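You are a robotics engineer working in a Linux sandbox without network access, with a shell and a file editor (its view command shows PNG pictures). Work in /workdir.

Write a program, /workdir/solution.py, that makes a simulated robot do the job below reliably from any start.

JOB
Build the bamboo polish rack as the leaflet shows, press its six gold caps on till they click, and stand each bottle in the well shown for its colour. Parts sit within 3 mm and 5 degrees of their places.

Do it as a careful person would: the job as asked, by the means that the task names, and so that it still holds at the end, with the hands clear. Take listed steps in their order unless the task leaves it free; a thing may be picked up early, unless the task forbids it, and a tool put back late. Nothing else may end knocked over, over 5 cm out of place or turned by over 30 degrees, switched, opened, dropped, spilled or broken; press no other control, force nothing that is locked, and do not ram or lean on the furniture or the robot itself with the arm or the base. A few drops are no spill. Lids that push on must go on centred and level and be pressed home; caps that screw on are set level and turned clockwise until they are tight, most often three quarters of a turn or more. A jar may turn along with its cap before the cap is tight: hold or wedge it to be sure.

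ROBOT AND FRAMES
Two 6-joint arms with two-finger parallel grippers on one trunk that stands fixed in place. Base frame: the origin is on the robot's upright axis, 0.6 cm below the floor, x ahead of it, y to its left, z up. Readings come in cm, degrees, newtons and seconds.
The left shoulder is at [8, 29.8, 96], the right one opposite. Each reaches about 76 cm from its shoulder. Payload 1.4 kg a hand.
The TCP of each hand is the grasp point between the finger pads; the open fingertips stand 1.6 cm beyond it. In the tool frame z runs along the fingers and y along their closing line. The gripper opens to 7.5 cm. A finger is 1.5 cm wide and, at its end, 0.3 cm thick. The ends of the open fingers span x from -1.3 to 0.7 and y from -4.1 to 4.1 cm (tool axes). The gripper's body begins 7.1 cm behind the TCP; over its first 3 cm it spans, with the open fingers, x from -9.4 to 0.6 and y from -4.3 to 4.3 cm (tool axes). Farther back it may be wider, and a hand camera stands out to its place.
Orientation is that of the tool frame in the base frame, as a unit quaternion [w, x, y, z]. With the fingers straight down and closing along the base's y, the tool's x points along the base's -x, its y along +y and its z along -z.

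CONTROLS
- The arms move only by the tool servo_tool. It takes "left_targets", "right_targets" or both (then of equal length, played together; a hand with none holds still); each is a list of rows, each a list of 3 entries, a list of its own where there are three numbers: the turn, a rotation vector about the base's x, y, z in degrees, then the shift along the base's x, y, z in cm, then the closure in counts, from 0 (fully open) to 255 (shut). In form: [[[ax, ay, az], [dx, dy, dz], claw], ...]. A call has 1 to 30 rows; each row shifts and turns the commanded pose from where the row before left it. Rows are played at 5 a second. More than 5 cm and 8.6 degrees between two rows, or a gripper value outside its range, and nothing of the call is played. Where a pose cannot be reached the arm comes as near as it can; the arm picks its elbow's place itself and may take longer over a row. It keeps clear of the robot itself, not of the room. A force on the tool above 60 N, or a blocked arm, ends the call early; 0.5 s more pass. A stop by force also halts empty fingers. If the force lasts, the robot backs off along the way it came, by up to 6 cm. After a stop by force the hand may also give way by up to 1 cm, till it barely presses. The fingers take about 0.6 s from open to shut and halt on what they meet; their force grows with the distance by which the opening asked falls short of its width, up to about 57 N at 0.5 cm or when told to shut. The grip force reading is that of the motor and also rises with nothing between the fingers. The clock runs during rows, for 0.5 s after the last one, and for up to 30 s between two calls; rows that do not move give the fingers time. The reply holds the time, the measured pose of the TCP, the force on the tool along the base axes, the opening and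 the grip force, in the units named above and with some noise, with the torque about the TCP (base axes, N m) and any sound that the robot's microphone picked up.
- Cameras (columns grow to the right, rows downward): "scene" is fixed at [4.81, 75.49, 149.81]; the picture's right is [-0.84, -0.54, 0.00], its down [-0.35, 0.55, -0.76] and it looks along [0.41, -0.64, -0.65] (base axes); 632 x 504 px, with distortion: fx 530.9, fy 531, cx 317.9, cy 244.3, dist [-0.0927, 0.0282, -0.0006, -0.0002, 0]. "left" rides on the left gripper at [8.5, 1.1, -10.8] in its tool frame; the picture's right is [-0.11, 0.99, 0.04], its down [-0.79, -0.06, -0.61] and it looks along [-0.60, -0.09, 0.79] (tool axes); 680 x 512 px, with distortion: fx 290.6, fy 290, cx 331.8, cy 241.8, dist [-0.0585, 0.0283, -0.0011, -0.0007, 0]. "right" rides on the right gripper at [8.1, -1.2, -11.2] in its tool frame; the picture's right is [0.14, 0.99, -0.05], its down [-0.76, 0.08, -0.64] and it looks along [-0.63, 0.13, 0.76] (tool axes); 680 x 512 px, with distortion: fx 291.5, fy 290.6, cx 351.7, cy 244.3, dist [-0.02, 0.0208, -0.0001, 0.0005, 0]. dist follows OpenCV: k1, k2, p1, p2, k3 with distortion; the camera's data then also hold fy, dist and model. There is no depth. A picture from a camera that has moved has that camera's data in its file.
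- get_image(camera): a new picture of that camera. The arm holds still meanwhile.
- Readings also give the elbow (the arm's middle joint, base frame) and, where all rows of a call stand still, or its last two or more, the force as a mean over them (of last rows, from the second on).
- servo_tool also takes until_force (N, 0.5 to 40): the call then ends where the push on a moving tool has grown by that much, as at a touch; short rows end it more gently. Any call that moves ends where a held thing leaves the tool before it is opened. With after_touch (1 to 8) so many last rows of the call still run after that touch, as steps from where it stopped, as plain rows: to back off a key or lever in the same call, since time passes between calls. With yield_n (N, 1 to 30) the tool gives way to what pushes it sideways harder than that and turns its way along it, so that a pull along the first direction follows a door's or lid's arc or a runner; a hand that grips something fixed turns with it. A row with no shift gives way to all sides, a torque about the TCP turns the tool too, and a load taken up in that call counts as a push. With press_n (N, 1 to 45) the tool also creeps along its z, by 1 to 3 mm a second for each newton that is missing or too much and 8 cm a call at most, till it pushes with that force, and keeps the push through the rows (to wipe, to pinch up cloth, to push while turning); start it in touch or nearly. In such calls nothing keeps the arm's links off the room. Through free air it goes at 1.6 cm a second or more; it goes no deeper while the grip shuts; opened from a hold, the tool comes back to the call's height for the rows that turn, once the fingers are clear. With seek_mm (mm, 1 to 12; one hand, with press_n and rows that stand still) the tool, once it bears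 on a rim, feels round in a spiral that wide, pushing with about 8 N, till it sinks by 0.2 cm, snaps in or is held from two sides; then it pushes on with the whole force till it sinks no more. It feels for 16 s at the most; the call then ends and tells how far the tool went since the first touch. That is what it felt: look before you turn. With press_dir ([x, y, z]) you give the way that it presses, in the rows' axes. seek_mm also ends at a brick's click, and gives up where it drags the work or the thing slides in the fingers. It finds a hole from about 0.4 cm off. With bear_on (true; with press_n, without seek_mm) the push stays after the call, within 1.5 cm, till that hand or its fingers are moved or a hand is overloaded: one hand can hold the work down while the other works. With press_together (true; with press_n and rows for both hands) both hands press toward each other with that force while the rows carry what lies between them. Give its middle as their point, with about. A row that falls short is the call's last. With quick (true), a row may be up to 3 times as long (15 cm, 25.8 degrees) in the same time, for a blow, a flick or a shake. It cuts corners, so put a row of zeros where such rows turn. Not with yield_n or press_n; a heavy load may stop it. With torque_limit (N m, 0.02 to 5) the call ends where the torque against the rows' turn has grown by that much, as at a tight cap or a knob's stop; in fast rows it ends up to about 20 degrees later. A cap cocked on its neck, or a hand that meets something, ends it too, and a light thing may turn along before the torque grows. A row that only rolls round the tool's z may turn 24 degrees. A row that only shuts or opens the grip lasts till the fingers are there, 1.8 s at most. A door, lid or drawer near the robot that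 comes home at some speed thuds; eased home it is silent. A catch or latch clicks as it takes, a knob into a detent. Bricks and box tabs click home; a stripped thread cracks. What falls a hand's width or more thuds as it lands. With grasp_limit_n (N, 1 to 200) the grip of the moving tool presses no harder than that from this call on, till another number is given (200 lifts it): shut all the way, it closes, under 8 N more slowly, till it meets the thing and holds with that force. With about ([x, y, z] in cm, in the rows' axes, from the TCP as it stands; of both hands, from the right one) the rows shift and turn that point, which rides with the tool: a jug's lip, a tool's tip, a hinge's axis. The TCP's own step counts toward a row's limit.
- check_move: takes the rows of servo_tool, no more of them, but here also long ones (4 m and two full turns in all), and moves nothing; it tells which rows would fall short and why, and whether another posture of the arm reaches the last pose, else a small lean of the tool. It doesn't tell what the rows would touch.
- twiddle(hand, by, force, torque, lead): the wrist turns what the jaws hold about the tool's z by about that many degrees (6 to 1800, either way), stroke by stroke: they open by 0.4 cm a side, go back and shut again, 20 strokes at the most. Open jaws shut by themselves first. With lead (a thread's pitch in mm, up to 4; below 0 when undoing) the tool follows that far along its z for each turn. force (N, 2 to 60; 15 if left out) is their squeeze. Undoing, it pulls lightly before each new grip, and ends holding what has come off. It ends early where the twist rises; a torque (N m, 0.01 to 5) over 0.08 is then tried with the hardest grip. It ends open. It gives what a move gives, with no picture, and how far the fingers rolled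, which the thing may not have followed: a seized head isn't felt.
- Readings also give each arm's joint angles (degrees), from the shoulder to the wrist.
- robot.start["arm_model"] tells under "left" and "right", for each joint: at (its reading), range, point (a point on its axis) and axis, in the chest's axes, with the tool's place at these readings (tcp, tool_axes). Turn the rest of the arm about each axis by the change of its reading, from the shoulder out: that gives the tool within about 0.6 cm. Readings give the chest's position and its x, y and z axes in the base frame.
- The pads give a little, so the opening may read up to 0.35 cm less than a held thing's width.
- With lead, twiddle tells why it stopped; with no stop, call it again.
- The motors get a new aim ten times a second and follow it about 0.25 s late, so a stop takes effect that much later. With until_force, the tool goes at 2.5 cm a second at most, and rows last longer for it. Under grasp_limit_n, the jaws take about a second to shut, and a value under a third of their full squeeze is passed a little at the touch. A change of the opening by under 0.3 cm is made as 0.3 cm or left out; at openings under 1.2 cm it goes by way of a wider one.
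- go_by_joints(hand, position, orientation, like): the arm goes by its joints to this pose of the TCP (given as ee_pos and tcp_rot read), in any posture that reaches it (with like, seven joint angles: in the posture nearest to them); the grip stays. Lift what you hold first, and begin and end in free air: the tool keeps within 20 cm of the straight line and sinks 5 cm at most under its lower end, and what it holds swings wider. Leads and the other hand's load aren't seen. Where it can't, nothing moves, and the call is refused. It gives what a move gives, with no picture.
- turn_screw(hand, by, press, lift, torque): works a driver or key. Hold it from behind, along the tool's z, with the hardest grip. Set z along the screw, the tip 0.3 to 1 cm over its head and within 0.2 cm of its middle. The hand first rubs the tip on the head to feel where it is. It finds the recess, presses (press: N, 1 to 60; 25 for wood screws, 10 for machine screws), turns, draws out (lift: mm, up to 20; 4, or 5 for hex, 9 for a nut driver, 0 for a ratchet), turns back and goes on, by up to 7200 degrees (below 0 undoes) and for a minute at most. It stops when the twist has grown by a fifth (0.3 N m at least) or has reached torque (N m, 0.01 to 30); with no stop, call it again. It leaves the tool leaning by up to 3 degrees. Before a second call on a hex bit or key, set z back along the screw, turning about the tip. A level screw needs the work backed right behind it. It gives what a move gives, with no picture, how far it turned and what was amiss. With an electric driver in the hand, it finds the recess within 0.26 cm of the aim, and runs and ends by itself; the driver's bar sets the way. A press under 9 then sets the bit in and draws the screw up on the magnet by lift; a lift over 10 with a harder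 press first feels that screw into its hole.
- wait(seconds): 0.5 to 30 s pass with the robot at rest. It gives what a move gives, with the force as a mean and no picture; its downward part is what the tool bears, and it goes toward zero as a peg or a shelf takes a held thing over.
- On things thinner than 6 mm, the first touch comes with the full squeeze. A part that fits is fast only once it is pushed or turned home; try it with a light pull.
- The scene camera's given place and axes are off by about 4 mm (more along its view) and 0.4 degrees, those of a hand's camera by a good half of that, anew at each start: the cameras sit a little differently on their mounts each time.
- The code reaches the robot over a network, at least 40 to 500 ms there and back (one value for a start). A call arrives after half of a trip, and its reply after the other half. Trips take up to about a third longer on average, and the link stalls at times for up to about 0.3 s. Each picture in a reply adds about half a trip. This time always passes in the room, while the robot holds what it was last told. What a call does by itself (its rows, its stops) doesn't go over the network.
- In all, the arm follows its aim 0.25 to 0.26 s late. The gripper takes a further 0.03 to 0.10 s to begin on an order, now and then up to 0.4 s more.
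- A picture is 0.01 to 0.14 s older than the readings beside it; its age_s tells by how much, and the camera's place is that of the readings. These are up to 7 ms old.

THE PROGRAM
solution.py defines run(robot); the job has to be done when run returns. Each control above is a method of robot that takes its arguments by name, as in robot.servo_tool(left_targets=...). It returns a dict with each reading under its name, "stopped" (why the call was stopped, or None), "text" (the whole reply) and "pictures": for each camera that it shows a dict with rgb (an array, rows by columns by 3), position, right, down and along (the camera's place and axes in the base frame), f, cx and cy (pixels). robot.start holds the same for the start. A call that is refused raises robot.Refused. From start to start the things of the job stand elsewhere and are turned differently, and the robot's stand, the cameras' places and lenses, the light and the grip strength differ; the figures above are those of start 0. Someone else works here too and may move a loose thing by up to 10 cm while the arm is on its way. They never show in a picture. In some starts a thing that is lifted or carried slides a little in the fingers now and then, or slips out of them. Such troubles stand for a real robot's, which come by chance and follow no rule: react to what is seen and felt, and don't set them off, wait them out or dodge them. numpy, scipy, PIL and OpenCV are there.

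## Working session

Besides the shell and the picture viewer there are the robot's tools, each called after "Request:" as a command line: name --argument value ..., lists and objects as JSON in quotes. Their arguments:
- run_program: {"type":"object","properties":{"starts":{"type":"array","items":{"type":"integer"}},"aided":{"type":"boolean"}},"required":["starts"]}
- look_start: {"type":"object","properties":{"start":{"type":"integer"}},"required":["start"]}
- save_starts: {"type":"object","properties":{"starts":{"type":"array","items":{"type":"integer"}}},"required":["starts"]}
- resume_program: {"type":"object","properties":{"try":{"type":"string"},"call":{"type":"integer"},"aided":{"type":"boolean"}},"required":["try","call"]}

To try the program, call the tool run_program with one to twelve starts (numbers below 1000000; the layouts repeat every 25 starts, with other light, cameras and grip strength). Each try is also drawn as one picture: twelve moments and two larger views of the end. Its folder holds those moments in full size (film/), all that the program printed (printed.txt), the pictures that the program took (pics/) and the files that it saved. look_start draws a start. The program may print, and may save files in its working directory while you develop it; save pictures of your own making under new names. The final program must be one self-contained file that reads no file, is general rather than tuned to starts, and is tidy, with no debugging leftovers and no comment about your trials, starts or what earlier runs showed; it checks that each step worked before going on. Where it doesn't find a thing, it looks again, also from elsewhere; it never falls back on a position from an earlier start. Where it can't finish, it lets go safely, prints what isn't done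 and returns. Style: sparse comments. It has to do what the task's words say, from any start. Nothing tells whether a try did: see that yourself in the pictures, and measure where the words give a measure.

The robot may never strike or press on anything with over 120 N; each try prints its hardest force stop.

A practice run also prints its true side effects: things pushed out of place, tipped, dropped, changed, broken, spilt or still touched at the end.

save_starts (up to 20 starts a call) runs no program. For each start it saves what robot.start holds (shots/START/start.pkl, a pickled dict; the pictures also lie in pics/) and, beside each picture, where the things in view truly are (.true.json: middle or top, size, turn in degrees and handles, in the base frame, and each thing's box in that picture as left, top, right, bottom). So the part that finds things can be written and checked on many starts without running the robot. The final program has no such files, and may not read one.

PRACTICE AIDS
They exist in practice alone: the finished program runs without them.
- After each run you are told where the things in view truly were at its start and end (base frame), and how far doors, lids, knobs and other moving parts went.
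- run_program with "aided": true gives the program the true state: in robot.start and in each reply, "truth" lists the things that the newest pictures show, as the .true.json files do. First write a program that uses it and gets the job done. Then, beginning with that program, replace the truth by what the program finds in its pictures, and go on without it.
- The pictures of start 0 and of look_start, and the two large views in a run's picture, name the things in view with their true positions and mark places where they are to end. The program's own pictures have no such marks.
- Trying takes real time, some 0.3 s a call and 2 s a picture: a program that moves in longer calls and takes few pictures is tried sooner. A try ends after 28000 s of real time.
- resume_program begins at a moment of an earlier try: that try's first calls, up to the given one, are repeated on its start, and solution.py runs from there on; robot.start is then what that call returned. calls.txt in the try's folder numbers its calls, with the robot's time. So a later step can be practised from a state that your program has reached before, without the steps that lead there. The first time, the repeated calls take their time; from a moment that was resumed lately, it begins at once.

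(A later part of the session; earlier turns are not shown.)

View /workdir/v/m.png

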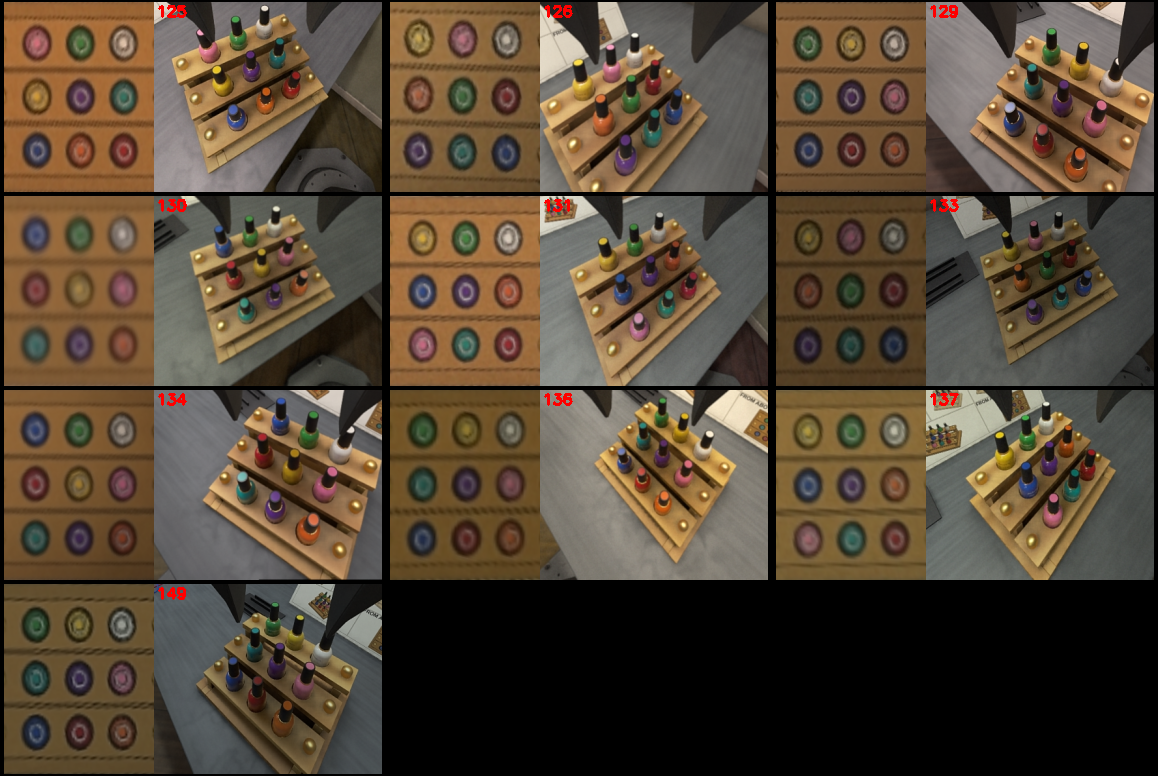

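```bash
cd /workdir && ls && wc -l parts/*
```

```text
build.py
cc.py
e1.py
ed.py
ev.py
fl
lg
lib.py
lint.py
log.sh
mkcal.py
mont.py
o3.py
off.py
ov.py
parts
pics
runs
shots
solution.py
src
start0
t1.py
t10.py
t11.py
t12.py
t13.py
t14.py
t15.py
t16.py
t17.py
t18.py
t19.py
t2.py
t20.py
t21.py
t22.py
t23.py
t24.py
t25.py
t26.py
t27.py
t28.py
t29.py
t3.py
t30.py
t31.py
t32.py
t33.py
t34.py
t35.py
t36.py
t37.py
t38.py
t39.py
t4.py
t40.py
t41.py
t42.py
t43.py
t44.py
t45.py
t5.py
t50.py
t51.py
t52.py
t53.py
t54.py
t55.py
t56.py
t57.py
t58.py
t59.py
t6.py
t60.py
t61.py
t62.py
t63.py
t64.py
t65.py
t66.py
t67.py
t68.py
t7.py
t8.py
t9.py
tab.py
tl
v
x_cal.py
x_deaf.py
x_drop.py
x_job.py
x_press.py
x_survey.py
   217 parts/a_math.py
   134 parts/b_shapes.py
   126 parts/c_view.py
   543 parts/d_world.py
   103 parts/e_leaflet.py
   244 parts/f_arm.py
   305 parts/g_survey.py
   282 parts/h_plan.py
   104 parts/i_fit.py
   426 parts/j_job.py
    80 parts/z_dev.py
  2564 total
```

```bash
cd /workdir && cat parts/g_survey.py
```

```text
# ---------------------------------------------------------------- looking over the table

TABLE_AREA = (14, 86, -66, 70)
KIT = {SHELF: 3, SIDE: 2, BOTTLE: 9, CAP: 6}
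# Azimuth and heading (both toward the middle), radius and tilt of the hand.
SURVEY = {"left": [(0, 0, 17, 10), (0, -30, 21, 20), (-30, 15, 21, 20), (-28, 45, 32, 20), (8, 70, 40, 12),
                   (14, 5, 43, 20), (30, 30, 41, 10), (48, 0, 36, 5), (35, 45, 29, 5), (10, 10, 24, 0)],
          "right": [(0, 0, 26, 0), (10, -45, 38, 10), (3, -10, 43, 20), (3, 45, 38, 10),
                    (14, 5, 43, 20), (30, 30, 41, 10), (48, 0, 36, 5), (35, 45, 29, 5)]}
# Distance, tilt, swing and roll of closer looks.
CLOSE_LOOKS = [(27, 0, 0, 55), (28, 22, -40, 0), (28, 25, 0, 0), (28, 22, 40, 0), (27, 0, 0, -55)]
SEARCH_LOOKS = [(28, 5), (28, 20, -35), (28, 20, 35)]
CAP_LOOKS = [(19, 15, -40), (19, 15, 40), (19, 15)]


def spots_in(area, step):
    return lattice(np.arange(area[0], area[1], step), np.arange(area[2], area[3], step), [0])


def level(T, height=None):
    return pose(rz(yaw_of(T)), (T[0, 3], T[1, 3], T[2, 3] if height is None else height))


class Bench:
    """The two arms and what they know of the table."""

    def __init__(self, robot):
        start = robot.start
        brackets = {hand: inv(read_pose(start, hand)) @ camera_pose(start["pictures"][hand]) for hand in SIGN}
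        self.world = World(brackets)
        self.arms = {hand: Arm(robot, self.world, hand) for hand in SIGN}
        self.base = self.room = None

    def use(self, hand):
        """Hands the middle of the table to one arm."""
        for arm in self.arms.values():
            if arm.hand != hand:
                arm.park()
        return self.arms[hand]

    def nearest_arm(self, point):
        return self.arms[min(SIGN, key=lambda hand: np.linalg.norm(point - mount_of(hand)))]

    def sweep(self, hand, turn=0.0):
        arm, inward, views = self.use(hand), -SIGN[hand], []
        arm.grip(FULL_OPENING)
        for azimuth, heading, radius, tilt in SURVEY[hand]:
            place = mount_of(hand) + rz(inward * (azimuth + turn)) @ (radius, 0, 3)
            arm.travel(np.clip(ik(hand, pose(tool_rot(inward * (heading - 2 * turn), tilt), place)), LOW_LIMIT, HIGH_LIMIT))
            views.append(arm.snap())
        return views

    def learn_table_colour(self, views):
        spots = lattice(np.arange(32, 52), np.arange(-35, 35), [0])
        for hand in SIGN:
            tones = []
            for view in views:
                if view.hand == hand:
                    self.world.locate(view)
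                    uv = view.pixels(spots)
                    tones.append(view.at(view.tones(), uv[view.at(view.clear, uv)]))
            tones, grey = np.vstack(tones), np.zeros(3)
            for tint in (0.3, 0.2, 0.12):
                grey = np.median(tones[np.linalg.norm((tones - grey)[:, :2], axis=1) < tint], 0)
            self.world.grey[hand] = grey
        for view in views:
            self.world.locate(view)

    def find_base(self, views):
        """Finds the base with arms that are not yet calibrated, and calibrates both on it."""
        world, sightings = self.world, []
        for view in views:
            world.locate(view)
            for T, score in world.search(BASE, [view], BASE.rests, 1, spots_in((25, 70, -35, 35), 1.0), (3, 3, 4, 1, 1, 1), (0.7, 0.45)):
                score += 0.5 * view.at(view.clear, view.pixels(apply(T, BASE.skin))).mean()
                if score > 1.3:
                    sightings.append((score - np.linalg.norm((T - view.pose)[:3, 3]) / 100, level(T, 0), view))
        sightings.sort(key=lambda sighting: -sighting[0])
        note("base", [(round(s, 2), T[:2, 3], views.index(v)) for s, T, v in sightings])  # dev
        hands = list(dict.fromkeys(view.hand for _, _, view in sightings))
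        if len(hands) < 2:
            return False
        T = sightings[0][1]
        self.base = world.add(BASE, T if T[0, 1] > 0 else T @ pose(rz(180)), on_table(2, 4))
        for hand in hands:
            self.calibrate([view for view in views if view.hand == hand], [view for _, _, view in sightings if view.hand == hand])
        return True

    def calibrate(self, views, sighted):
        """Fits one arm to its views of the base, beginning with one clear view after another till all agree."""
        world, attempts = self.world, []
        before = world.snapshot(views)
        for first in sighted[:5]:
            world.restore(before)
            fits = [world.observe(view) for view in sorted(views, key=lambda view: (view not in sighted, np.abs(view.q - first.q).sum()))]
            note("calibrate", np.array(fits))  # dev
            attempts.append((np.square(fits).sum(), world.snapshot(views)))
            if sum(fit > 0.8 for fit in fits) >= max(4, np.count_nonzero(fits) - 1):
                break
        world.restore(max(attempts, key=lambda attempt: attempt[0])[1])

    def find_kit(self, views):
        world = self.world
        self.find_leaflet(views)
        for shape, count in KIT.items():
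            missing = count - len(world.all(shape))
            if not missing:
                continue
            for view in views:
                world.locate(view)
            cells = spots_in(TABLE_AREA, 0.4)
            if not shape.period:
                self.map_table(views)
                cells = cells[self.room_at(cells) > -2.5]
            for T, _ in world.search(shape, views, shape.rests[:1], missing, cells, least=(0.3, 0.47 if shape is CAP else 0.55)):
                note("found", shape.name, T[:3, 3], round(yaw_of(T)), round(_, 2))  # dev
                thing = world.add(shape, level(T, shape.rests[0][2, 3] * world.scale), on_table(0.3, 2))
                if shape is SIDE:
                    thing.in_holder = True
                    world.loosen(thing, np.array([0.5, 0.5, 0, 0, 0, 0.05]))
            if shape in (SIDE, CAP):
                world.fade(2)
                for view in views:
                    world.observe(view)
        return all(len(world.all(shape)) == count for shape, count in KIT.items())

    def map_table(self, views):
        """For each centimetre of the table, the distance to its edge or to anything that isn't of the kit."""
        world = self.world
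        xs, ys = np.arange(*TABLE_AREA[:2]), np.arange(*TABLE_AREA[2:])
        cells = lattice(xs, ys, [0])
        placed = world.placed()
        bare, other = np.zeros((2, len(cells)))
        for view in views:
            world.locate(view)
            known = view.cover([apply(inv(view.pose) @ T, hull * world.scale) for shape, T in placed for hull in shape.hulls], 3)
            votes = view.votes("table", cells, ~known)
            bare, other = bare + (votes > 0), other + (votes < 0)
        free = bare > 0.5 * other
        for shape, T in placed:
            if shape is not SIDE:
                free |= shape.distance(apply(inv(T), cells) / world.scale) < 1.5
        free = np.pad(ndimage.median_filter(free.reshape(len(xs), len(ys)), 3), 1)
        patches = ndimage.label(ndimage.binary_opening(free, np.ones((3, 3))))[0]
        free &= ndimage.binary_dilation(patches == np.bincount(patches[patches > 0]).argmax(), iterations=2)
        self.room = np.where(free, ndimage.distance_transform_edt(free) - 0.5, 0.5 - ndimage.distance_transform_edt(~free))[1:-1, 1:-1]

    def room_at(self, points):
        return ndimage.map_coordinates(self.room, (points[:, :2] - TABLE_AREA[::2]).T, order=1, cval=-5)

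    def find_leaflet(self, views):
        for view in views:
            self.world.locate(view)
        plans = find_plans(views)
        plans = [plan for plan in plans if np.linalg.norm((plan.pose - plans[0].pose)[:3, 3]) < 6]
        self.world.furniture = [(LEAFLET, leaflet_pose(plans))] if plans else []
        return plans[:3]

    def read_leaflet(self, views):
        """The nine colours that the leaflet shows, or None."""
        plans = self.find_leaflet(views)
        for ways in ([(24, 30), (22, 35, 15), (24, 25, -15)], [(30, 40), (30, 20, 20), (26, 30, -20)]):
            target = plans[0].pose[:3, 3] if plans else self.base.local[:3, 3] + (12, 0, 10)
            views = views + self.use("right").look_at(target, ways)
            plans = self.find_leaflet(views)
            if len(plans) == 3 and plans[0].clarity > 0.25:
                break
        return np.median([plan.tones for plan in plans], 0) if plans else None

    def survey(self):
        """Finds the kit, and gives the bottles in the leaflet's order."""
        world, views, self.base = self.world, [], None
        world.forget()
        for turn in (0, 6, -5):
            views = views[-18:] + self.sweep("left", turn) + self.sweep("right", turn)
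            keep("sweep", self, views)  # dev
            if not world.grey:
                self.learn_table_colour(views)
            if (self.base or self.find_base(views)) and self.find_kit(views):
                break
        else:
            raise Trouble("the whole kit wasn't found")
        self.map_table(views)
        rightmost = min(apply(thing.local, thing.shape.skin)[:, 1].min() for thing in world.things)
        world.right_limit = min(-43, rightmost - 7)
        painted = [bottle_tone(world, bottle.local, views) for bottle in world.all(BOTTLE)]
        shown = self.read_leaflet(views)
        if shown is None or any(tone is None for tone in painted):
            raise Trouble("the colours couldn't be read")
        for bottle, tone in zip(world.all(BOTTLE), painted):
            bottle.colour = tone
        for hand in ("right", "left"):
            self.use(hand).look_at(self.base.local[:3, 3], CLOSE_LOOKS)
        self.shown = shown  # dev
        return [world.all(BOTTLE)[k] for k in match_colours(shown, painted)]

    def find_lost(self):
        for thing in 2 * self.world.things:
            if thing.lost and (thing is self.base or not thing.missed):
                self.find_again(thing)

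    def find_again(self, thing):
        """Looks for a lost part round its last place, from more and more sides, and then all over the table."""
        world, last, views = self.world, self.world.middle_of(thing) * (1, 1, 0.3), []
        cells = spots_in(TABLE_AREA, 1.0 if thing is self.base else 0.4)
        cells = cells[self.room_at(cells) > (-10 if thing.shape.period else -2.5)]
        for hand in sorted(SIGN, key=lambda hand: np.linalg.norm(last - mount_of(hand))):
            arm = self.use(hand)
            arm.open_on_the_way(FULL_OPENING)
            fresh = arm.look_at(last, CLOSE_LOOKS if thing.missed else SEARCH_LOOKS)
            views += fresh
            self.notice_knocks(last, fresh)
            keep("search", self, thing, views)  # dev
            if fresh and self.recognise(thing, views, cells[np.linalg.norm(cells - last, axis=1) < 18]):
                return
        sweep = self.sweep("left", 6 * thing.missed) + self.sweep("right", 6 * thing.missed)
        for view in sweep:
            world.observe(view)
        keep("search", self, thing, views + sweep)  # dev
        if not self.recognise(thing, views + sweep, cells):
            thing.missed = True
            raise Trouble(f"a {thing.shape.name} wasn't found again")

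    def notice_knocks(self, spot, views):
        """Marks the loose parts near a spot as lost that fit none of these views."""
        for thing in self.world.standing():
            fits = [view.fits[thing] for view in views if thing in view.fits]
            if not thing.carrier and thing is not self.base and len(fits) > 1:
                near = np.linalg.norm(self.world.middle_of(thing) - spot) < 15
                thing.lost = near and max(fits) < (0.5 if thing.shape.period else 0.35)

    def candidates(self, thing, views, cells):
        """Likely poses of a lost part, and whether they are tumbled ones."""
        world, shape = self.world, thing.shape
        for view in views:
            world.locate(view)
        if shape is BOTTLE:
            found = world.search(shape, views, shape.rests, 3, cells, (1.5, 1.5, 4, 0.6, 0.6, 0.1), (0.3, 0.4))
        else:
            found = world.search(shape, views, shape.rests[:1 if shape is CAP else None], 1, cells, least=(0.3, 0.5))
        for view in views[:6] * (shape is CAP):
            found = found or world.search(shape, [view], shape.rests[:1], 1, cells, least=(0.6, 0.7))
        best = max([score for _, score in found] + [1.05 if shape is CAP and not found else 0.9])
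        if shape is not BASE and best < 1.2:
            seeds = [world.place_of(thing)] + [T for T, _ in found[:1] if shape is BOTTLE]
            tumbled = [result for T in seeds for result in world.search_tumbled(shape, T, world.best_views(views, T)[:4])]
            note("refound tumbled?", best, [(T[:3, 3], round(lean_of(T)), round(score, 2)) for T, score in tumbled])  # dev
            T, score = max(tumbled, key=lambda result: result[1], default=(None, 0))
            if score > best + 0.1:
                return [T], True
        note("refound scores", [score for _, score in found])  # dev
        return [T for T, score in found if score > 0.9], False

    def recognise(self, thing, views, cells):
        world, shape, s = self.world, thing.shape, self.world.scale
        poses, tumbled = self.candidates(thing, views, cells)
        for T in poses:
            owner, tone = thing, bottle_tone(world, T, views) if shape is BOTTLE else None
            if tone is not None:
                owner = min(world.all(BOTTLE), key=lambda other: np.linalg.norm((other.colour - tone) * (1, 1, 0.4)) - 0.3 * other.lost)
            if owner.carrier and not owner.lost:
                continue
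            note("refound", shape.name, world.things.index(owner), world.middle_of(owner), T[:3, 3], lean_of(T), true_near(None, shape.name, T[:3, 3]))  # dev
            if tumbled:
                world.put(owner, None, T, np.array([1.5, 1.5, 1.5, 0.15, 0.15, 0.15]))
            else:
                in_holder = shape is SIDE and lean_of(T) < 20 and T[2, 3] > HOLDER_TOP / 2
                T = raised(T, in_holder * HOLDER_TOP * s - apply(T, shape.skin * s)[:, 2].min())
                world.put(owner, None, T @ pose(rz(180 * (shape is BASE and T[0, 1] < 0))), on_table(0.3, 2) + (1, 1, 0, 0, 0, 0.05))
                owner.in_holder = in_holder
            owner.just_found = True
            for view in world.best_views(views, T)[:3]:
                world.track(view)
        if shape is CAP and not thing.lost:
            self.examine(thing)
        return not thing.lost

    def examine(self, cap):
        """Tells from close by whether a cap stands, lies, is upside down or isn't there at all."""
        def bore_darkness(T, view):
            inner, outer = (view.at(view.tones(), view.pixels(apply(T, ring((0, 0, 0), r, 12)[:, :3])))[:, 2] for r in (0.16, 0.55))
            return np.percentile(outer, 25) - np.median(inner)

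        world, middle = self.world, self.world.middle_of(cap)
        arm = self.use(self.nearest_arm(middle).hand)
        arm.open_on_the_way(FULL_OPENING)
        views = arm.look_at(middle, CAP_LOOKS)
        keep("examine", self, cap, views)  # dev
        if cap.lost or not views:
            return
        middle, cap.lost = world.middle_of(cap), True
        turns = [np.eye(3), rx(180)] + [rz(yaw) @ ry(90) for yaw in range(0, 360, 15)]
        poses = [pose(R, middle - R @ CAP.middle * world.scale) for R in turns]
        spread = np.diag([0, 0, 0, 0.15, 0.15, 0.15]) ** 2
        fits = [[world.settle(CAP, T, spread, [view], world.placed(), count=160, rounds=5) for view in views] for T in poses]
        scores = np.array([np.mean([edge for _, _, edge in fit if edge > 0.1] or 0) for fit in fits])
        scores[0] += 0.02
        scores[1] = np.median([bore_darkness(T, view) for (T, _, _), view in zip(fits[1], views)]) > 0.2
        note("refound posture", scores[:2], max(scores[2:]), np.argmax(scores[2:]) * 15, true_near(arm, "cap", middle))  # dev
        if scores.max() > (0.72 if middle[2] > BASE_TOP else 0.55):
            world.put(cap, None, poses[scores.argmax()], np.array([1, 1, 8, 0.15, 0.15, 0.06]))
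            for view in views:
                world.observe(view)
```

```bash
cd /workdir && cat parts/j_job.py
```

```text
# ---------------------------------------------------------------- the job

BASE_DRAG = 2.5
TRIES = 8
FRAME = [(SIDE, end) for end in (1, -1)] + [(SHELF, row) for row in range(3)]
PEGS = [(CAP, row, end) for row in (2, 1, 0) for end in (-1, 1)]
WELLS = [(BOTTLE, row, column) for row in (2, 1, 0) for column in (2, 1, 0)]


def between_pads(shape, local, point):
    """A part's pose in the tool once the closing fingers have centred and aligned it."""
    across = local[1, :3]
    if shape.period or abs(across[2]) > 0.7:
        across = np.sign(across) * (np.abs(across) == np.abs(across).max())
    else:
        across = unit(across * (1, 1, 0))
    grip = apply(local, point)
    turn = np.cross(local[:3, :3] @ across, (0, 1, 0)) / RAD
    return shift(0, -grip[1], 0) @ about(rot(turn * (np.linalg.norm(turn) < (4 if shape is CAP else 20))), grip) @ local


class Job:
    def __init__(self, robot):
        self.bench = Bench(robot)
        self.world, self.planner = self.bench.world, Planner(self.bench)
        self.bottles, self.built, self.done = [], {}, set()
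        self.silent, self.hemmed_in = collections.Counter(), collections.Counter()

    def peg(self, end, row, height):
        """A point on a peg's axis, at a height above its step."""
        return apply(self.world.place_of(self.built[SIDE, end]), np.array([0, ROW_Y[row], STEP_TOP[row] + height]) * self.world.scale)

    def seat(self, place):
        """The pose that a part has to take, going by the parts that are already there."""
        shape, *index = place
        base, s = self.bench.base.local, self.world.scale
        if shape is SIDE:
            return base @ shift(index[0] * SLOT_X * s, 0, SLOT_FLOOR * s)
        if shape is SHELF:
            a, b = (self.peg(end, index[0], PEG_HEIGHT) for end in (-1, 1))
            return pose(rz(np.arctan2(*(b - a)[1::-1]) / RAD), (a + b) / 2 - UP * PEG_HEIGHT * s)
        if shape is CAP:
            return pose(base[:3, :3], self.peg(index[1], index[0], PEG_HEIGHT) - UP * (PEG_HEIGHT - SHELF_TOP) * s)
        return self.world.place_of(self.built[SHELF, index[0]]) @ shift(WELL_X[index[1]] * s, 0, WELL_FLOOR * s)

    def confirm(self, thing, arm):
        """Makes sure, just before the hand comes down, that nothing has been moved."""
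        expected = self.world.middle_of(thing)
        arm.look()
        note("  before grip", thing.fit, np.linalg.norm(self.world.middle_of(thing) - expected))  # dev
        if thing.just_found:
            thing.lost |= thing.fits_worse(0.55, 0.3)
        else:
            thing.lost |= thing.fits_worse(0.8, 0.55) or np.linalg.norm(self.world.middle_of(thing) - expected) > 1
        if any(other.lost and not other.missed for other in self.world.things):
            raise Trouble("a part isn't where it was")

    def grasp(self, thing, stop):
        arm, hold, world = self.bench.use(stop.arm.hand), stop.hold, self.world
        world.reframe(thing, inv(world.place_of(thing)) @ stop.T)
        arm.open_on_the_way(hold.opening)
        arm.travel(arm.joints(raised(stop.T @ hold.tool, stop.height)))
        self.confirm(thing, arm)
        if thing.shape is BASE:
            arm.slide(raised(thing.local @ hold.tool, 1.3))
            arm.look()
            arm.slide(raised(thing.local @ hold.tool, 1.0))
            arm.trim(0.1)
        arm.slide(world.place_of(thing) @ hold.tool)
        arm.trim(0.12)
        arm.grip(0)
        note("  grip", arm.width, hold.width, arm.reply[arm.hand + "_grasp_force"])  # dev
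        if abs(arm.width - hold.width) > 0.4:
            arm.grip(max(hold.opening, arm.width + 1))
            thing.lost = True
            raise Trouble(f"the {thing.shape.name} wasn't gripped")

    def pick(self, thing, stop):
        arm, world = stop.arm, self.world
        self.grasp(thing, stop)
        world.hand_over(thing, arm.hand, arm.hand, arm.q)
        world.constrain(thing, between_pads(thing.shape, thing.local, stop.hold.point), (0, 1, 0, 1, 0, 1),
                        (0.4, 1.0, 0.4, 0.05, 0.04, 0.05), PAD * UP)
        arm.held, arm.hold, arm.picked_at, thing.just_found = thing, stop.hold, arm.q, False
        arm.lift(3.5, learn=0.7)
        arm.look()

    def inspect(self, arm):
        """Looks how the held part sits in the fingers, over the bare spot that it came from."""
        arm.lift(2, learn=0)
        arm.travel(arm.lifted(arm.picked_at, 6))
        self.world.loosen(arm.held, after_slide(arm.held.shape), PAD * UP)
        arm.look()

    def release(self, arm, carrier, height):
        thing, arm.held = arm.held, None
        self.world.hand_over(thing, carrier, arm.hand, arm.q)
        self.world.loosen(thing, np.array([1, 1, 0.5, 0.06, 0.06, 0.08]))
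        arm.grip(arm.hold.opening)
        arm.lift(height)
        arm.look()

    def put_down(self, stop):
        arm, thing = stop.arm, stop.arm.held
        T = stop.T @ stop.hold.tool @ inv(arm.hold.tool)
        fitting = Fitting(arm, shift(*T[:3, 3]), T, np.zeros(3), (0, 0, 0), (0, 0, 3))
        arm.travel(arm.joints(fitting.tool()))
        arm.look()
        fitting.then(3, offset=(0, 0, 0.5)).then(3, offset=(0, 0, 0)).then(1, force=(0, 0, -1)).go()
        thing.lost = stop.hold is not arm.hold or lean_of(T) > 45
        self.release(arm, None, stop.height)

    def insert(self, thing, place, stop):
        arm, s = stop.arm, self.world.scale
        entry, fit = FITS[thing.shape]
        pivot, turn, offset = entry(s)
        way = pose(rz(round(yaw_of(inv(self.seat(place)) @ stop.T) / 15) * 15))

        def poised(height):
            seat = self.seat(place)
            return Fitting(arm, seat, seat @ way, pivot, turn, offset + UP * height)

        def still_held_as(known):
            arm.look()
            ends = thing.shape.skin * s * (1 if thing.shape.period else UP)
            note("  slid", np.linalg.norm(apply(known, ends) - apply(thing.local, ends), axis=1).max())  # dev
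            return np.linalg.norm(apply(known, ends) - apply(thing.local, ends), axis=1).max() < 0.4 and not thing.fits_worse(0.5, 0.3)

        def caught():
            return thing.shape is CAP and arm.clicks > clicks

        def go_in(wary):
            known = thing.local
            arm.travel(arm.joints(poised(3.5).tool()))
            for height in (0.9, 0.6):
                if not still_held_as(known) and wary:
                    return False
                self.check_base()
                fitting = poised(height)
                arm.slide(fitting.tool())
            arm.trim(0.1)
            keep("fit", self, place, stop, fitting)  # dev
            self.world.loosen(self.bench.base, on_table(0.15, 0.6))
            return fit(fitting, s) or caught()

        clicks = arm.clicks
        for wary in (True, True, False):
            if go_in(wary):
                break
            note("MISFIT", thing.shape.name)  # dev
            self.inspect(arm)
        else:
            raise Trouble(f"the {thing.shape.name} wouldn't go in")
        self.world.reframe(thing, inv(way))
        self.release(arm, self.bench.base, stop.height)
        self.built[place] = thing
        if caught():
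            self.done.add((self.press, place))
        elif not self.sits(place):
            self.world.loosen(thing, np.array([3, 3, 1, 0.2, 0.2, 0.2]))
            self.verify([place], arm)

    def verify(self, places, arm):
        """Looks from more and more sides till each of these parts has been seen in its place."""
        target = np.mean([self.world.middle_of(self.built[place]) for place in places], 0)
        arm.open_on_the_way(FULL_OPENING)
        try:
            for way in SEARCH_LOOKS:
                if places and arm.look_at(target, [way]):
                    places = [place for place in places if not self.sits(place)]
        finally:
            for thing in map(self.built.pop, places):
                thing.lost = thing.fit is None or thing.fits_worse(0.6, 0.4)
        if places:
            raise Trouble(f"a {places[0][0].name} doesn't sit in its place")

    def move_aside(self, thing, kept_free):
        pick, put = self.planner.aside(thing, kept_free=kept_free)
        note("ASIDE", thing.shape.name, pick.arm.hand, pick.T[:2, 3], put.T[:2, 3])  # dev
        self.pick(thing, pick)
        self.put_down(put)

    def make_room(self, thing):
        """Deals with a part that no grip gets at. The margin kept from the wall shrinks for a part that lies in it."""
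        self.hemmed_in[thing] += 1
        obstacle = self.planner.obstacle(thing)
        if obstacle:
            self.move_aside(obstacle, [shift(*self.world.middle_of(thing)[:2], 0)])
        elif self.world.middle_of(thing)[1] < self.world.right_limit + 4:
            self.world.right_limit -= 0.8
        else:
            self.rake(thing)

    def rake(self, thing):
        """Draws a part nearer or into the open with the shut fingers."""
        def fingers(offset):
            return pose(R, self.world.top_of(thing) + offset - R @ touch)

        arm, R, touch, stroke = self.planner.rake(thing)
        note("RAKE", thing.shape.name, self.world.top_of(thing), 180 - lean_of(R), touch)  # dev
        self.bench.use(arm.hand).open_on_the_way(3)
        arm.travel(arm.joints(fingers(3 * UP)))
        self.confirm(thing, arm)
        arm.grip(0)
        arm.slide(fingers(0.6 * UP))
        arm.look()
        arm.slide(fingers(0.4 * UP))
        arm.trim(0.1)
        path = [arm.joints(fingers(share * stroke)) for share in np.r_[0, 0, 0, np.linspace(0, 1, 14), 1, 1]]
        force = (0.1 * stroke - UP) * (0.7 if thing.shape is CAP else 2)
        thing.lost = True
        arm.play(path, [arm.push_for(q, force * (min(1, k / 8), min(1, k / 8), min(1, k / 2)), touch) for k, q in enumerate(path)])
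        thing.local = shift(*stroke) @ thing.local
        arm.lift(4, learn=0)
        self.bench.find_again(thing)

    def check_base(self):
        base = self.bench.base
        if base.lost or base.fits_worse(0.3, 0) and all(thing.fit is None or thing.fits_worse(0.4, 0.4) for thing in self.built.values()):
            base.lost = True
            raise Trouble("the base isn't where it was")

    def sits(self, place):
        """Whether the last picture shows the part in its place."""
        thing = self.built[place]
        off = inv(self.seat(place)) @ self.world.place_of(thing)
        note("  seated", twist_of(off), thing.fit)  # dev
        seen = thing.fit is not None and not thing.fits_worse(0.6, 0.4)
        return seen and np.linalg.norm(off[:2, 3]) < 0.35 and abs(off[2, 3]) < 0.5 and lean_of(off) < (3 if thing.shape.period else 6)

    def fetch_base(self):
        """Clears a way and drags the bare base by its rim to within a short reach."""
        world, base = self.world, self.bench.base
        for _ in range(3):
            way, blocking = self.planner.base_move()
            if not way:
                break
            for thing in sorted(blocking, key=lambda thing: -thing.shape.skin[:, 2].max()):
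                self.move_aside(thing, way)
            keep("step", self)  # dev
            stop = self.planner.base_grip(way)
            arm = stop.arm
            self.grasp(base, stop)
            start, in_hand = base.local, inv(arm.tool()) @ base.local
            step = (way[-1] - start)[:3, 3]
            shares = (1 - np.cos(np.linspace(0, np.pi, 8 + int(np.linalg.norm(step))))) / 2
            path = [arm.joints(blend(start, way[-1], share) @ inv(in_hand)) for share in shares]
            base.lost = True
            arm.play(path, [arm.push_for(q, BASE_DRAG * unit(step), in_hand[:3, 3]) for q in path])
            arm.play([arm.q] * 3)
            world.put(base, None, level(arm.tool() @ in_hand, 0), on_table(0.5, 3))
            arm.grip(stop.hold.opening)
            arm.lift(4)
            arm.open_on_the_way(FULL_OPENING)
            arm.look_at(base.local[:3, 3], SEARCH_LOOKS[:2])
            note("dragged", arm.hand, base.local[:2, 3], yaw_of(base.local), base.fit)  # dev

    def press(self, place):
        """Presses a cap from straight above, ever harder, till it clicks. Pressed off centre, it cocks and needs another try."""
        def fingers(height):
            return pose(R, self.world.top_of(cap) + UP * height - R @ (FINGERTIPS + (0, aside, 0)))

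        def bear(forces):
            arm.play([q] * len(forces), [arm.push_for(q, -1.12 * force * UP, FINGERTIPS) for force in forces])

        if self.silent[place] == 3:
            return
        cap = self.built[place]
        hand, R = self.planner.presser(cap)
        arm = self.bench.use(hand)
        for aside in (0, 0.17, -0.17):
            arm.open_on_the_way(4)
            arm.travel(arm.joints(fingers(2)))
            arm.look()
            self.check_base()
            arm.grip(0)
            arm.slide(fingers(0.4))
            arm.trim(0.08)
            poised = fk(hand, arm.q)[2, 3]
            arm.slide(fingers(0), learn=0)
            q, clicks, force, felt = arm.aim, arm.clicks, 14, False
            # The jolt of a stiff cap going home may stop the arm.
            with contextlib.suppress(Trouble):
                bear([1, 4, 9, force])
                felt = poised - fk(hand, arm.q)[2, 3] < 1.25
                for force in (20, 26, 31, 35, 39, 43, 46, 49, 52) if felt else ():
                    bear([force] * 2)
                    if arm.clicks > clicks or arm.overdrive() > 14.6 or np.linalg.norm(arm.reply[hand + "_force"]) > 49:
                        break
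                note("  press", hand, aside, force, arm.reply[hand + "_force"], arm.overdrive(), arm.clicks > clicks)  # dev
                bear(np.linspace(force, 0, 8))
            if arm.clicks > clicks:
                self.done.add((self.press, place))
                del self.silent[place]
                return arm.lift(2, learn=0)
            arm.lift(2, learn=0)
            if not felt or cap.fits_worse(0, 0.3):
                break
        self.silent[place] += 1
        self.built.pop(place).lost = True
        raise Trouble("a cap didn't click")

    def found_on_peg(self, cap, place):
        """Accepts a cap that is on its peg already: it may have caught, and must not be pulled."""
        base, off = self.bench.base, inv(self.seat(place)) @ self.world.place_of(cap)
        note("  on peg?", twist_of(off))  # dev
        if np.linalg.norm(apply(off, CAP.middle) - CAP.middle) < 0.5 and lean_of(off) < 30:
            self.world.put(cap, base, inv(base.local) @ self.seat(place), np.array([1, 1, 0, 0.08, 0.08, 0.1]))
            self.built[place] = cap
        return place in self.built

    def install(self, place):
        shape, *index = place
        if shape is BOTTLE:
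            thing = self.bottles[3 * (2 - index[0]) + index[1]]
        else:
            thing = min(self.loose(shape), key=self.remoteness)
        for _ in range(7):
            if thing.lost:
                self.bench.find_again(thing)
            if shape is CAP and self.found_on_peg(thing, place):
                return
            pick, put, final = self.planner.carry(thing, self.seat(place))
            if not pick:
                self.make_room(thing)
                continue
            note("CARRY", shape.name, self.world.things.index(thing), index, pick.arm.hand, "tilt", round(180 - lean_of(pick.hold.tool)), pick.hold.point, pick.cost, put.cost, final)  # dev
            self.pick(thing, pick)
            del self.silent[place]
            if final:
                return self.insert(thing, place, put)
            self.put_down(put)
        raise Trouble(f"a {shape.name} couldn't be brought to its place")

    def remoteness(self, thing):
        """Low for the parts to take first: those on the rack, then the near ones."""
        middle = self.world.middle_of(thing)
        distance = np.linalg.norm(middle - mount_of(self.bench.nearest_arm(middle).hand))
        return distance + 30 * self.hemmed_in[thing] + 200 * thing.lost - 100 * self.lies_on_rack(thing)

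    def lies_on_rack(self, thing):
        points = apply(inv(self.bench.base.local) @ self.world.place_of(thing), thing.shape.skin * self.world.scale)
        return BASE.distance(points / self.world.scale * (1, 1, 0)).min() <= 0

    def loose(self, shape):
        return [thing for thing in self.world.all(shape) if thing not in self.built.values()]

    def free_hands(self):
        """After a trouble: backs off, and puts down whatever is still in the fingers."""
        for arm in self.bench.arms.values():
            if arm.held:
                arm.pause()
            if arm.held and arm.width < arm.hold.width - 0.6:
                self.world.hand_over(arm.held, None, arm.hand, arm.q)
                arm.held.lost, arm.held = True, None
            if arm.tool()[2, 3] < 18:
                arm.glide([arm.lifted(arm.q, height) for height in (1.5, 3)], 0.5, 0)
            if arm.held:
                thing = arm.held
                self.put_down(self.planner.aside(thing, [Stop(arm, arm.hold, arm.tool(), 0, 0)])[1])
                thing.lost = True

    def survey(self):
        self.bottles = self.bench.survey()

    def check_bottles(self):
        self.verify(WELLS, self.bench.use(self.bench.nearest_arm(self.bench.base.local[:3, 3]).hand))

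    def withdraw(self):
        for arm in self.bench.arms.values():
            arm.park()

    def pending(self):
        """The steps that are still to do, in the leaflet's order."""
        steps = [(self.survey,), (self.fetch_base,)]
        steps += [(self.install, place) for place in FRAME]
        steps += [(action, place) for place in PEGS for action in (self.install, self.press)]
        steps += [(self.install, place) for place in WELLS] + [(self.check_bottles,), (self.withdraw,)]
        return [step for step in steps if not (step[-1] in self.built if step[0] == self.install else step in self.done)]

    def build(self):
        troubles, troubled = collections.Counter(), False
        while self.pending():
            action, *arguments = step = self.pending()[0]
            if DEV.get("stop") == len(self.built) and self.bottles: return  # dev
            try:
                if troubled:
                    self.free_hands()
                keep("step", self)  # dev
                if self.bottles:
                    self.bench.find_lost()
                action(*arguments)
                self.done.add(step)
                troubled = False
            except Trouble as trouble:
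                note("TROUBLE", trouble)  # dev
                print(f"Trying again: {trouble}.")
                troubles[step] += 1
                troubled = True
                if troubles[step] == TRIES:
                    raise

    def let_go(self):
        """Leaves the table safely, as far as that can be done."""
        for action in (self.free_hands, self.free_hands, self.withdraw):
                action()

    def report(self):
        for action, *places in self.pending():
            print("Not done:", action.__name__.replace("_", " "), *[f"{shape.name} {index}" for shape, *index in places])
        for _, *index in self.silent:
            print(f"Not confirmed: no click was heard from cap {index}")


def run(robot):
    job = Job(robot)
    try:
        job.build()
    except Exception as trouble:
        import traceback; traceback.print_exc()  # dev
        print(f"Giving up: {trouble}.")
        job.let_go()
    job.report()
```

```bash
cd /workdir && cat fl tl && grep -n "TROUBLE\|MISFIT" runs/057_start125/out.txt runs/057_start130/out.txt runs/057_start126/out.txt
```

```text
#!/bin/bash
# fl RUN from to [lines] [pattern to drop]
awk -F'[][]' -v a=$2 -v b=$3 '$2>=a && $2<=b' /workdir/runs/$1/out.txt | grep -v -E "trim|  fit|retrack|slid|resnap|${5:-zzzz}" | sed -E 's/np.float64//g; s/ +/ /g; s/array//g; s/asked.*//' | cut -c1-${W:-140} | head -${4:-50}
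#!/bin/bash
# terse log: only carries and troubles
f=/workdir/runs/$1/out.txt
grep -E "CARRY|ASIDE|MISFIT|TROUBLE|GONE|refound|press|resync|TEXT|Error|Trouble|\] time|dragged|RAKE|VERIFY" $f | grep -v "heard: snap" | sed -E 's/np.float64//g; s/ +/ /g; s/\[ ?-?[0-9.]+ +-?[0-9.]+ +-?[0-9.]+ ?\] //; s/CARRY //' | cut -c1-${W:-150} | tail -${2:-200}
runs/057_start125/out.txt:64:[166] TROUBLE a pose is out of the left arm's reach
runs/057_start125/out.txt:99:[216] TROUBLE a part isn't where it was
runs/057_start130/out.txt:183:[296] MISFIT shelf
runs/057_start130/out.txt:224:[341] TROUBLE a part isn't where it was
runs/057_start130/out.txt:276:[452] MISFIT cap
runs/057_start130/out.txt:285:[462] MISFIT cap
runs/057_start130/out.txt:295:[473] MISFIT cap
runs/057_start130/out.txt:297:[476] TROUBLE the cap wouldn't go in
runs/057_start126/out.txt:236:[369] TROUBLE a part isn't where it was
runs/057_start126/out.txt:267:[435] TROUBLE a part isn't where it was
runs/057_start126/out.txt:274:[485] TROUBLE a bottle wasn't found again
runs/057_start126/out.txt:282:[542] TROUBLE a bottle wasn't found again
runs/057_start126/out.txt:290:[599] TROUBLE a bottle wasn't found again
runs/057_start126/out.txt:299:[657] TROUBLE a bottle wasn't found again
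```

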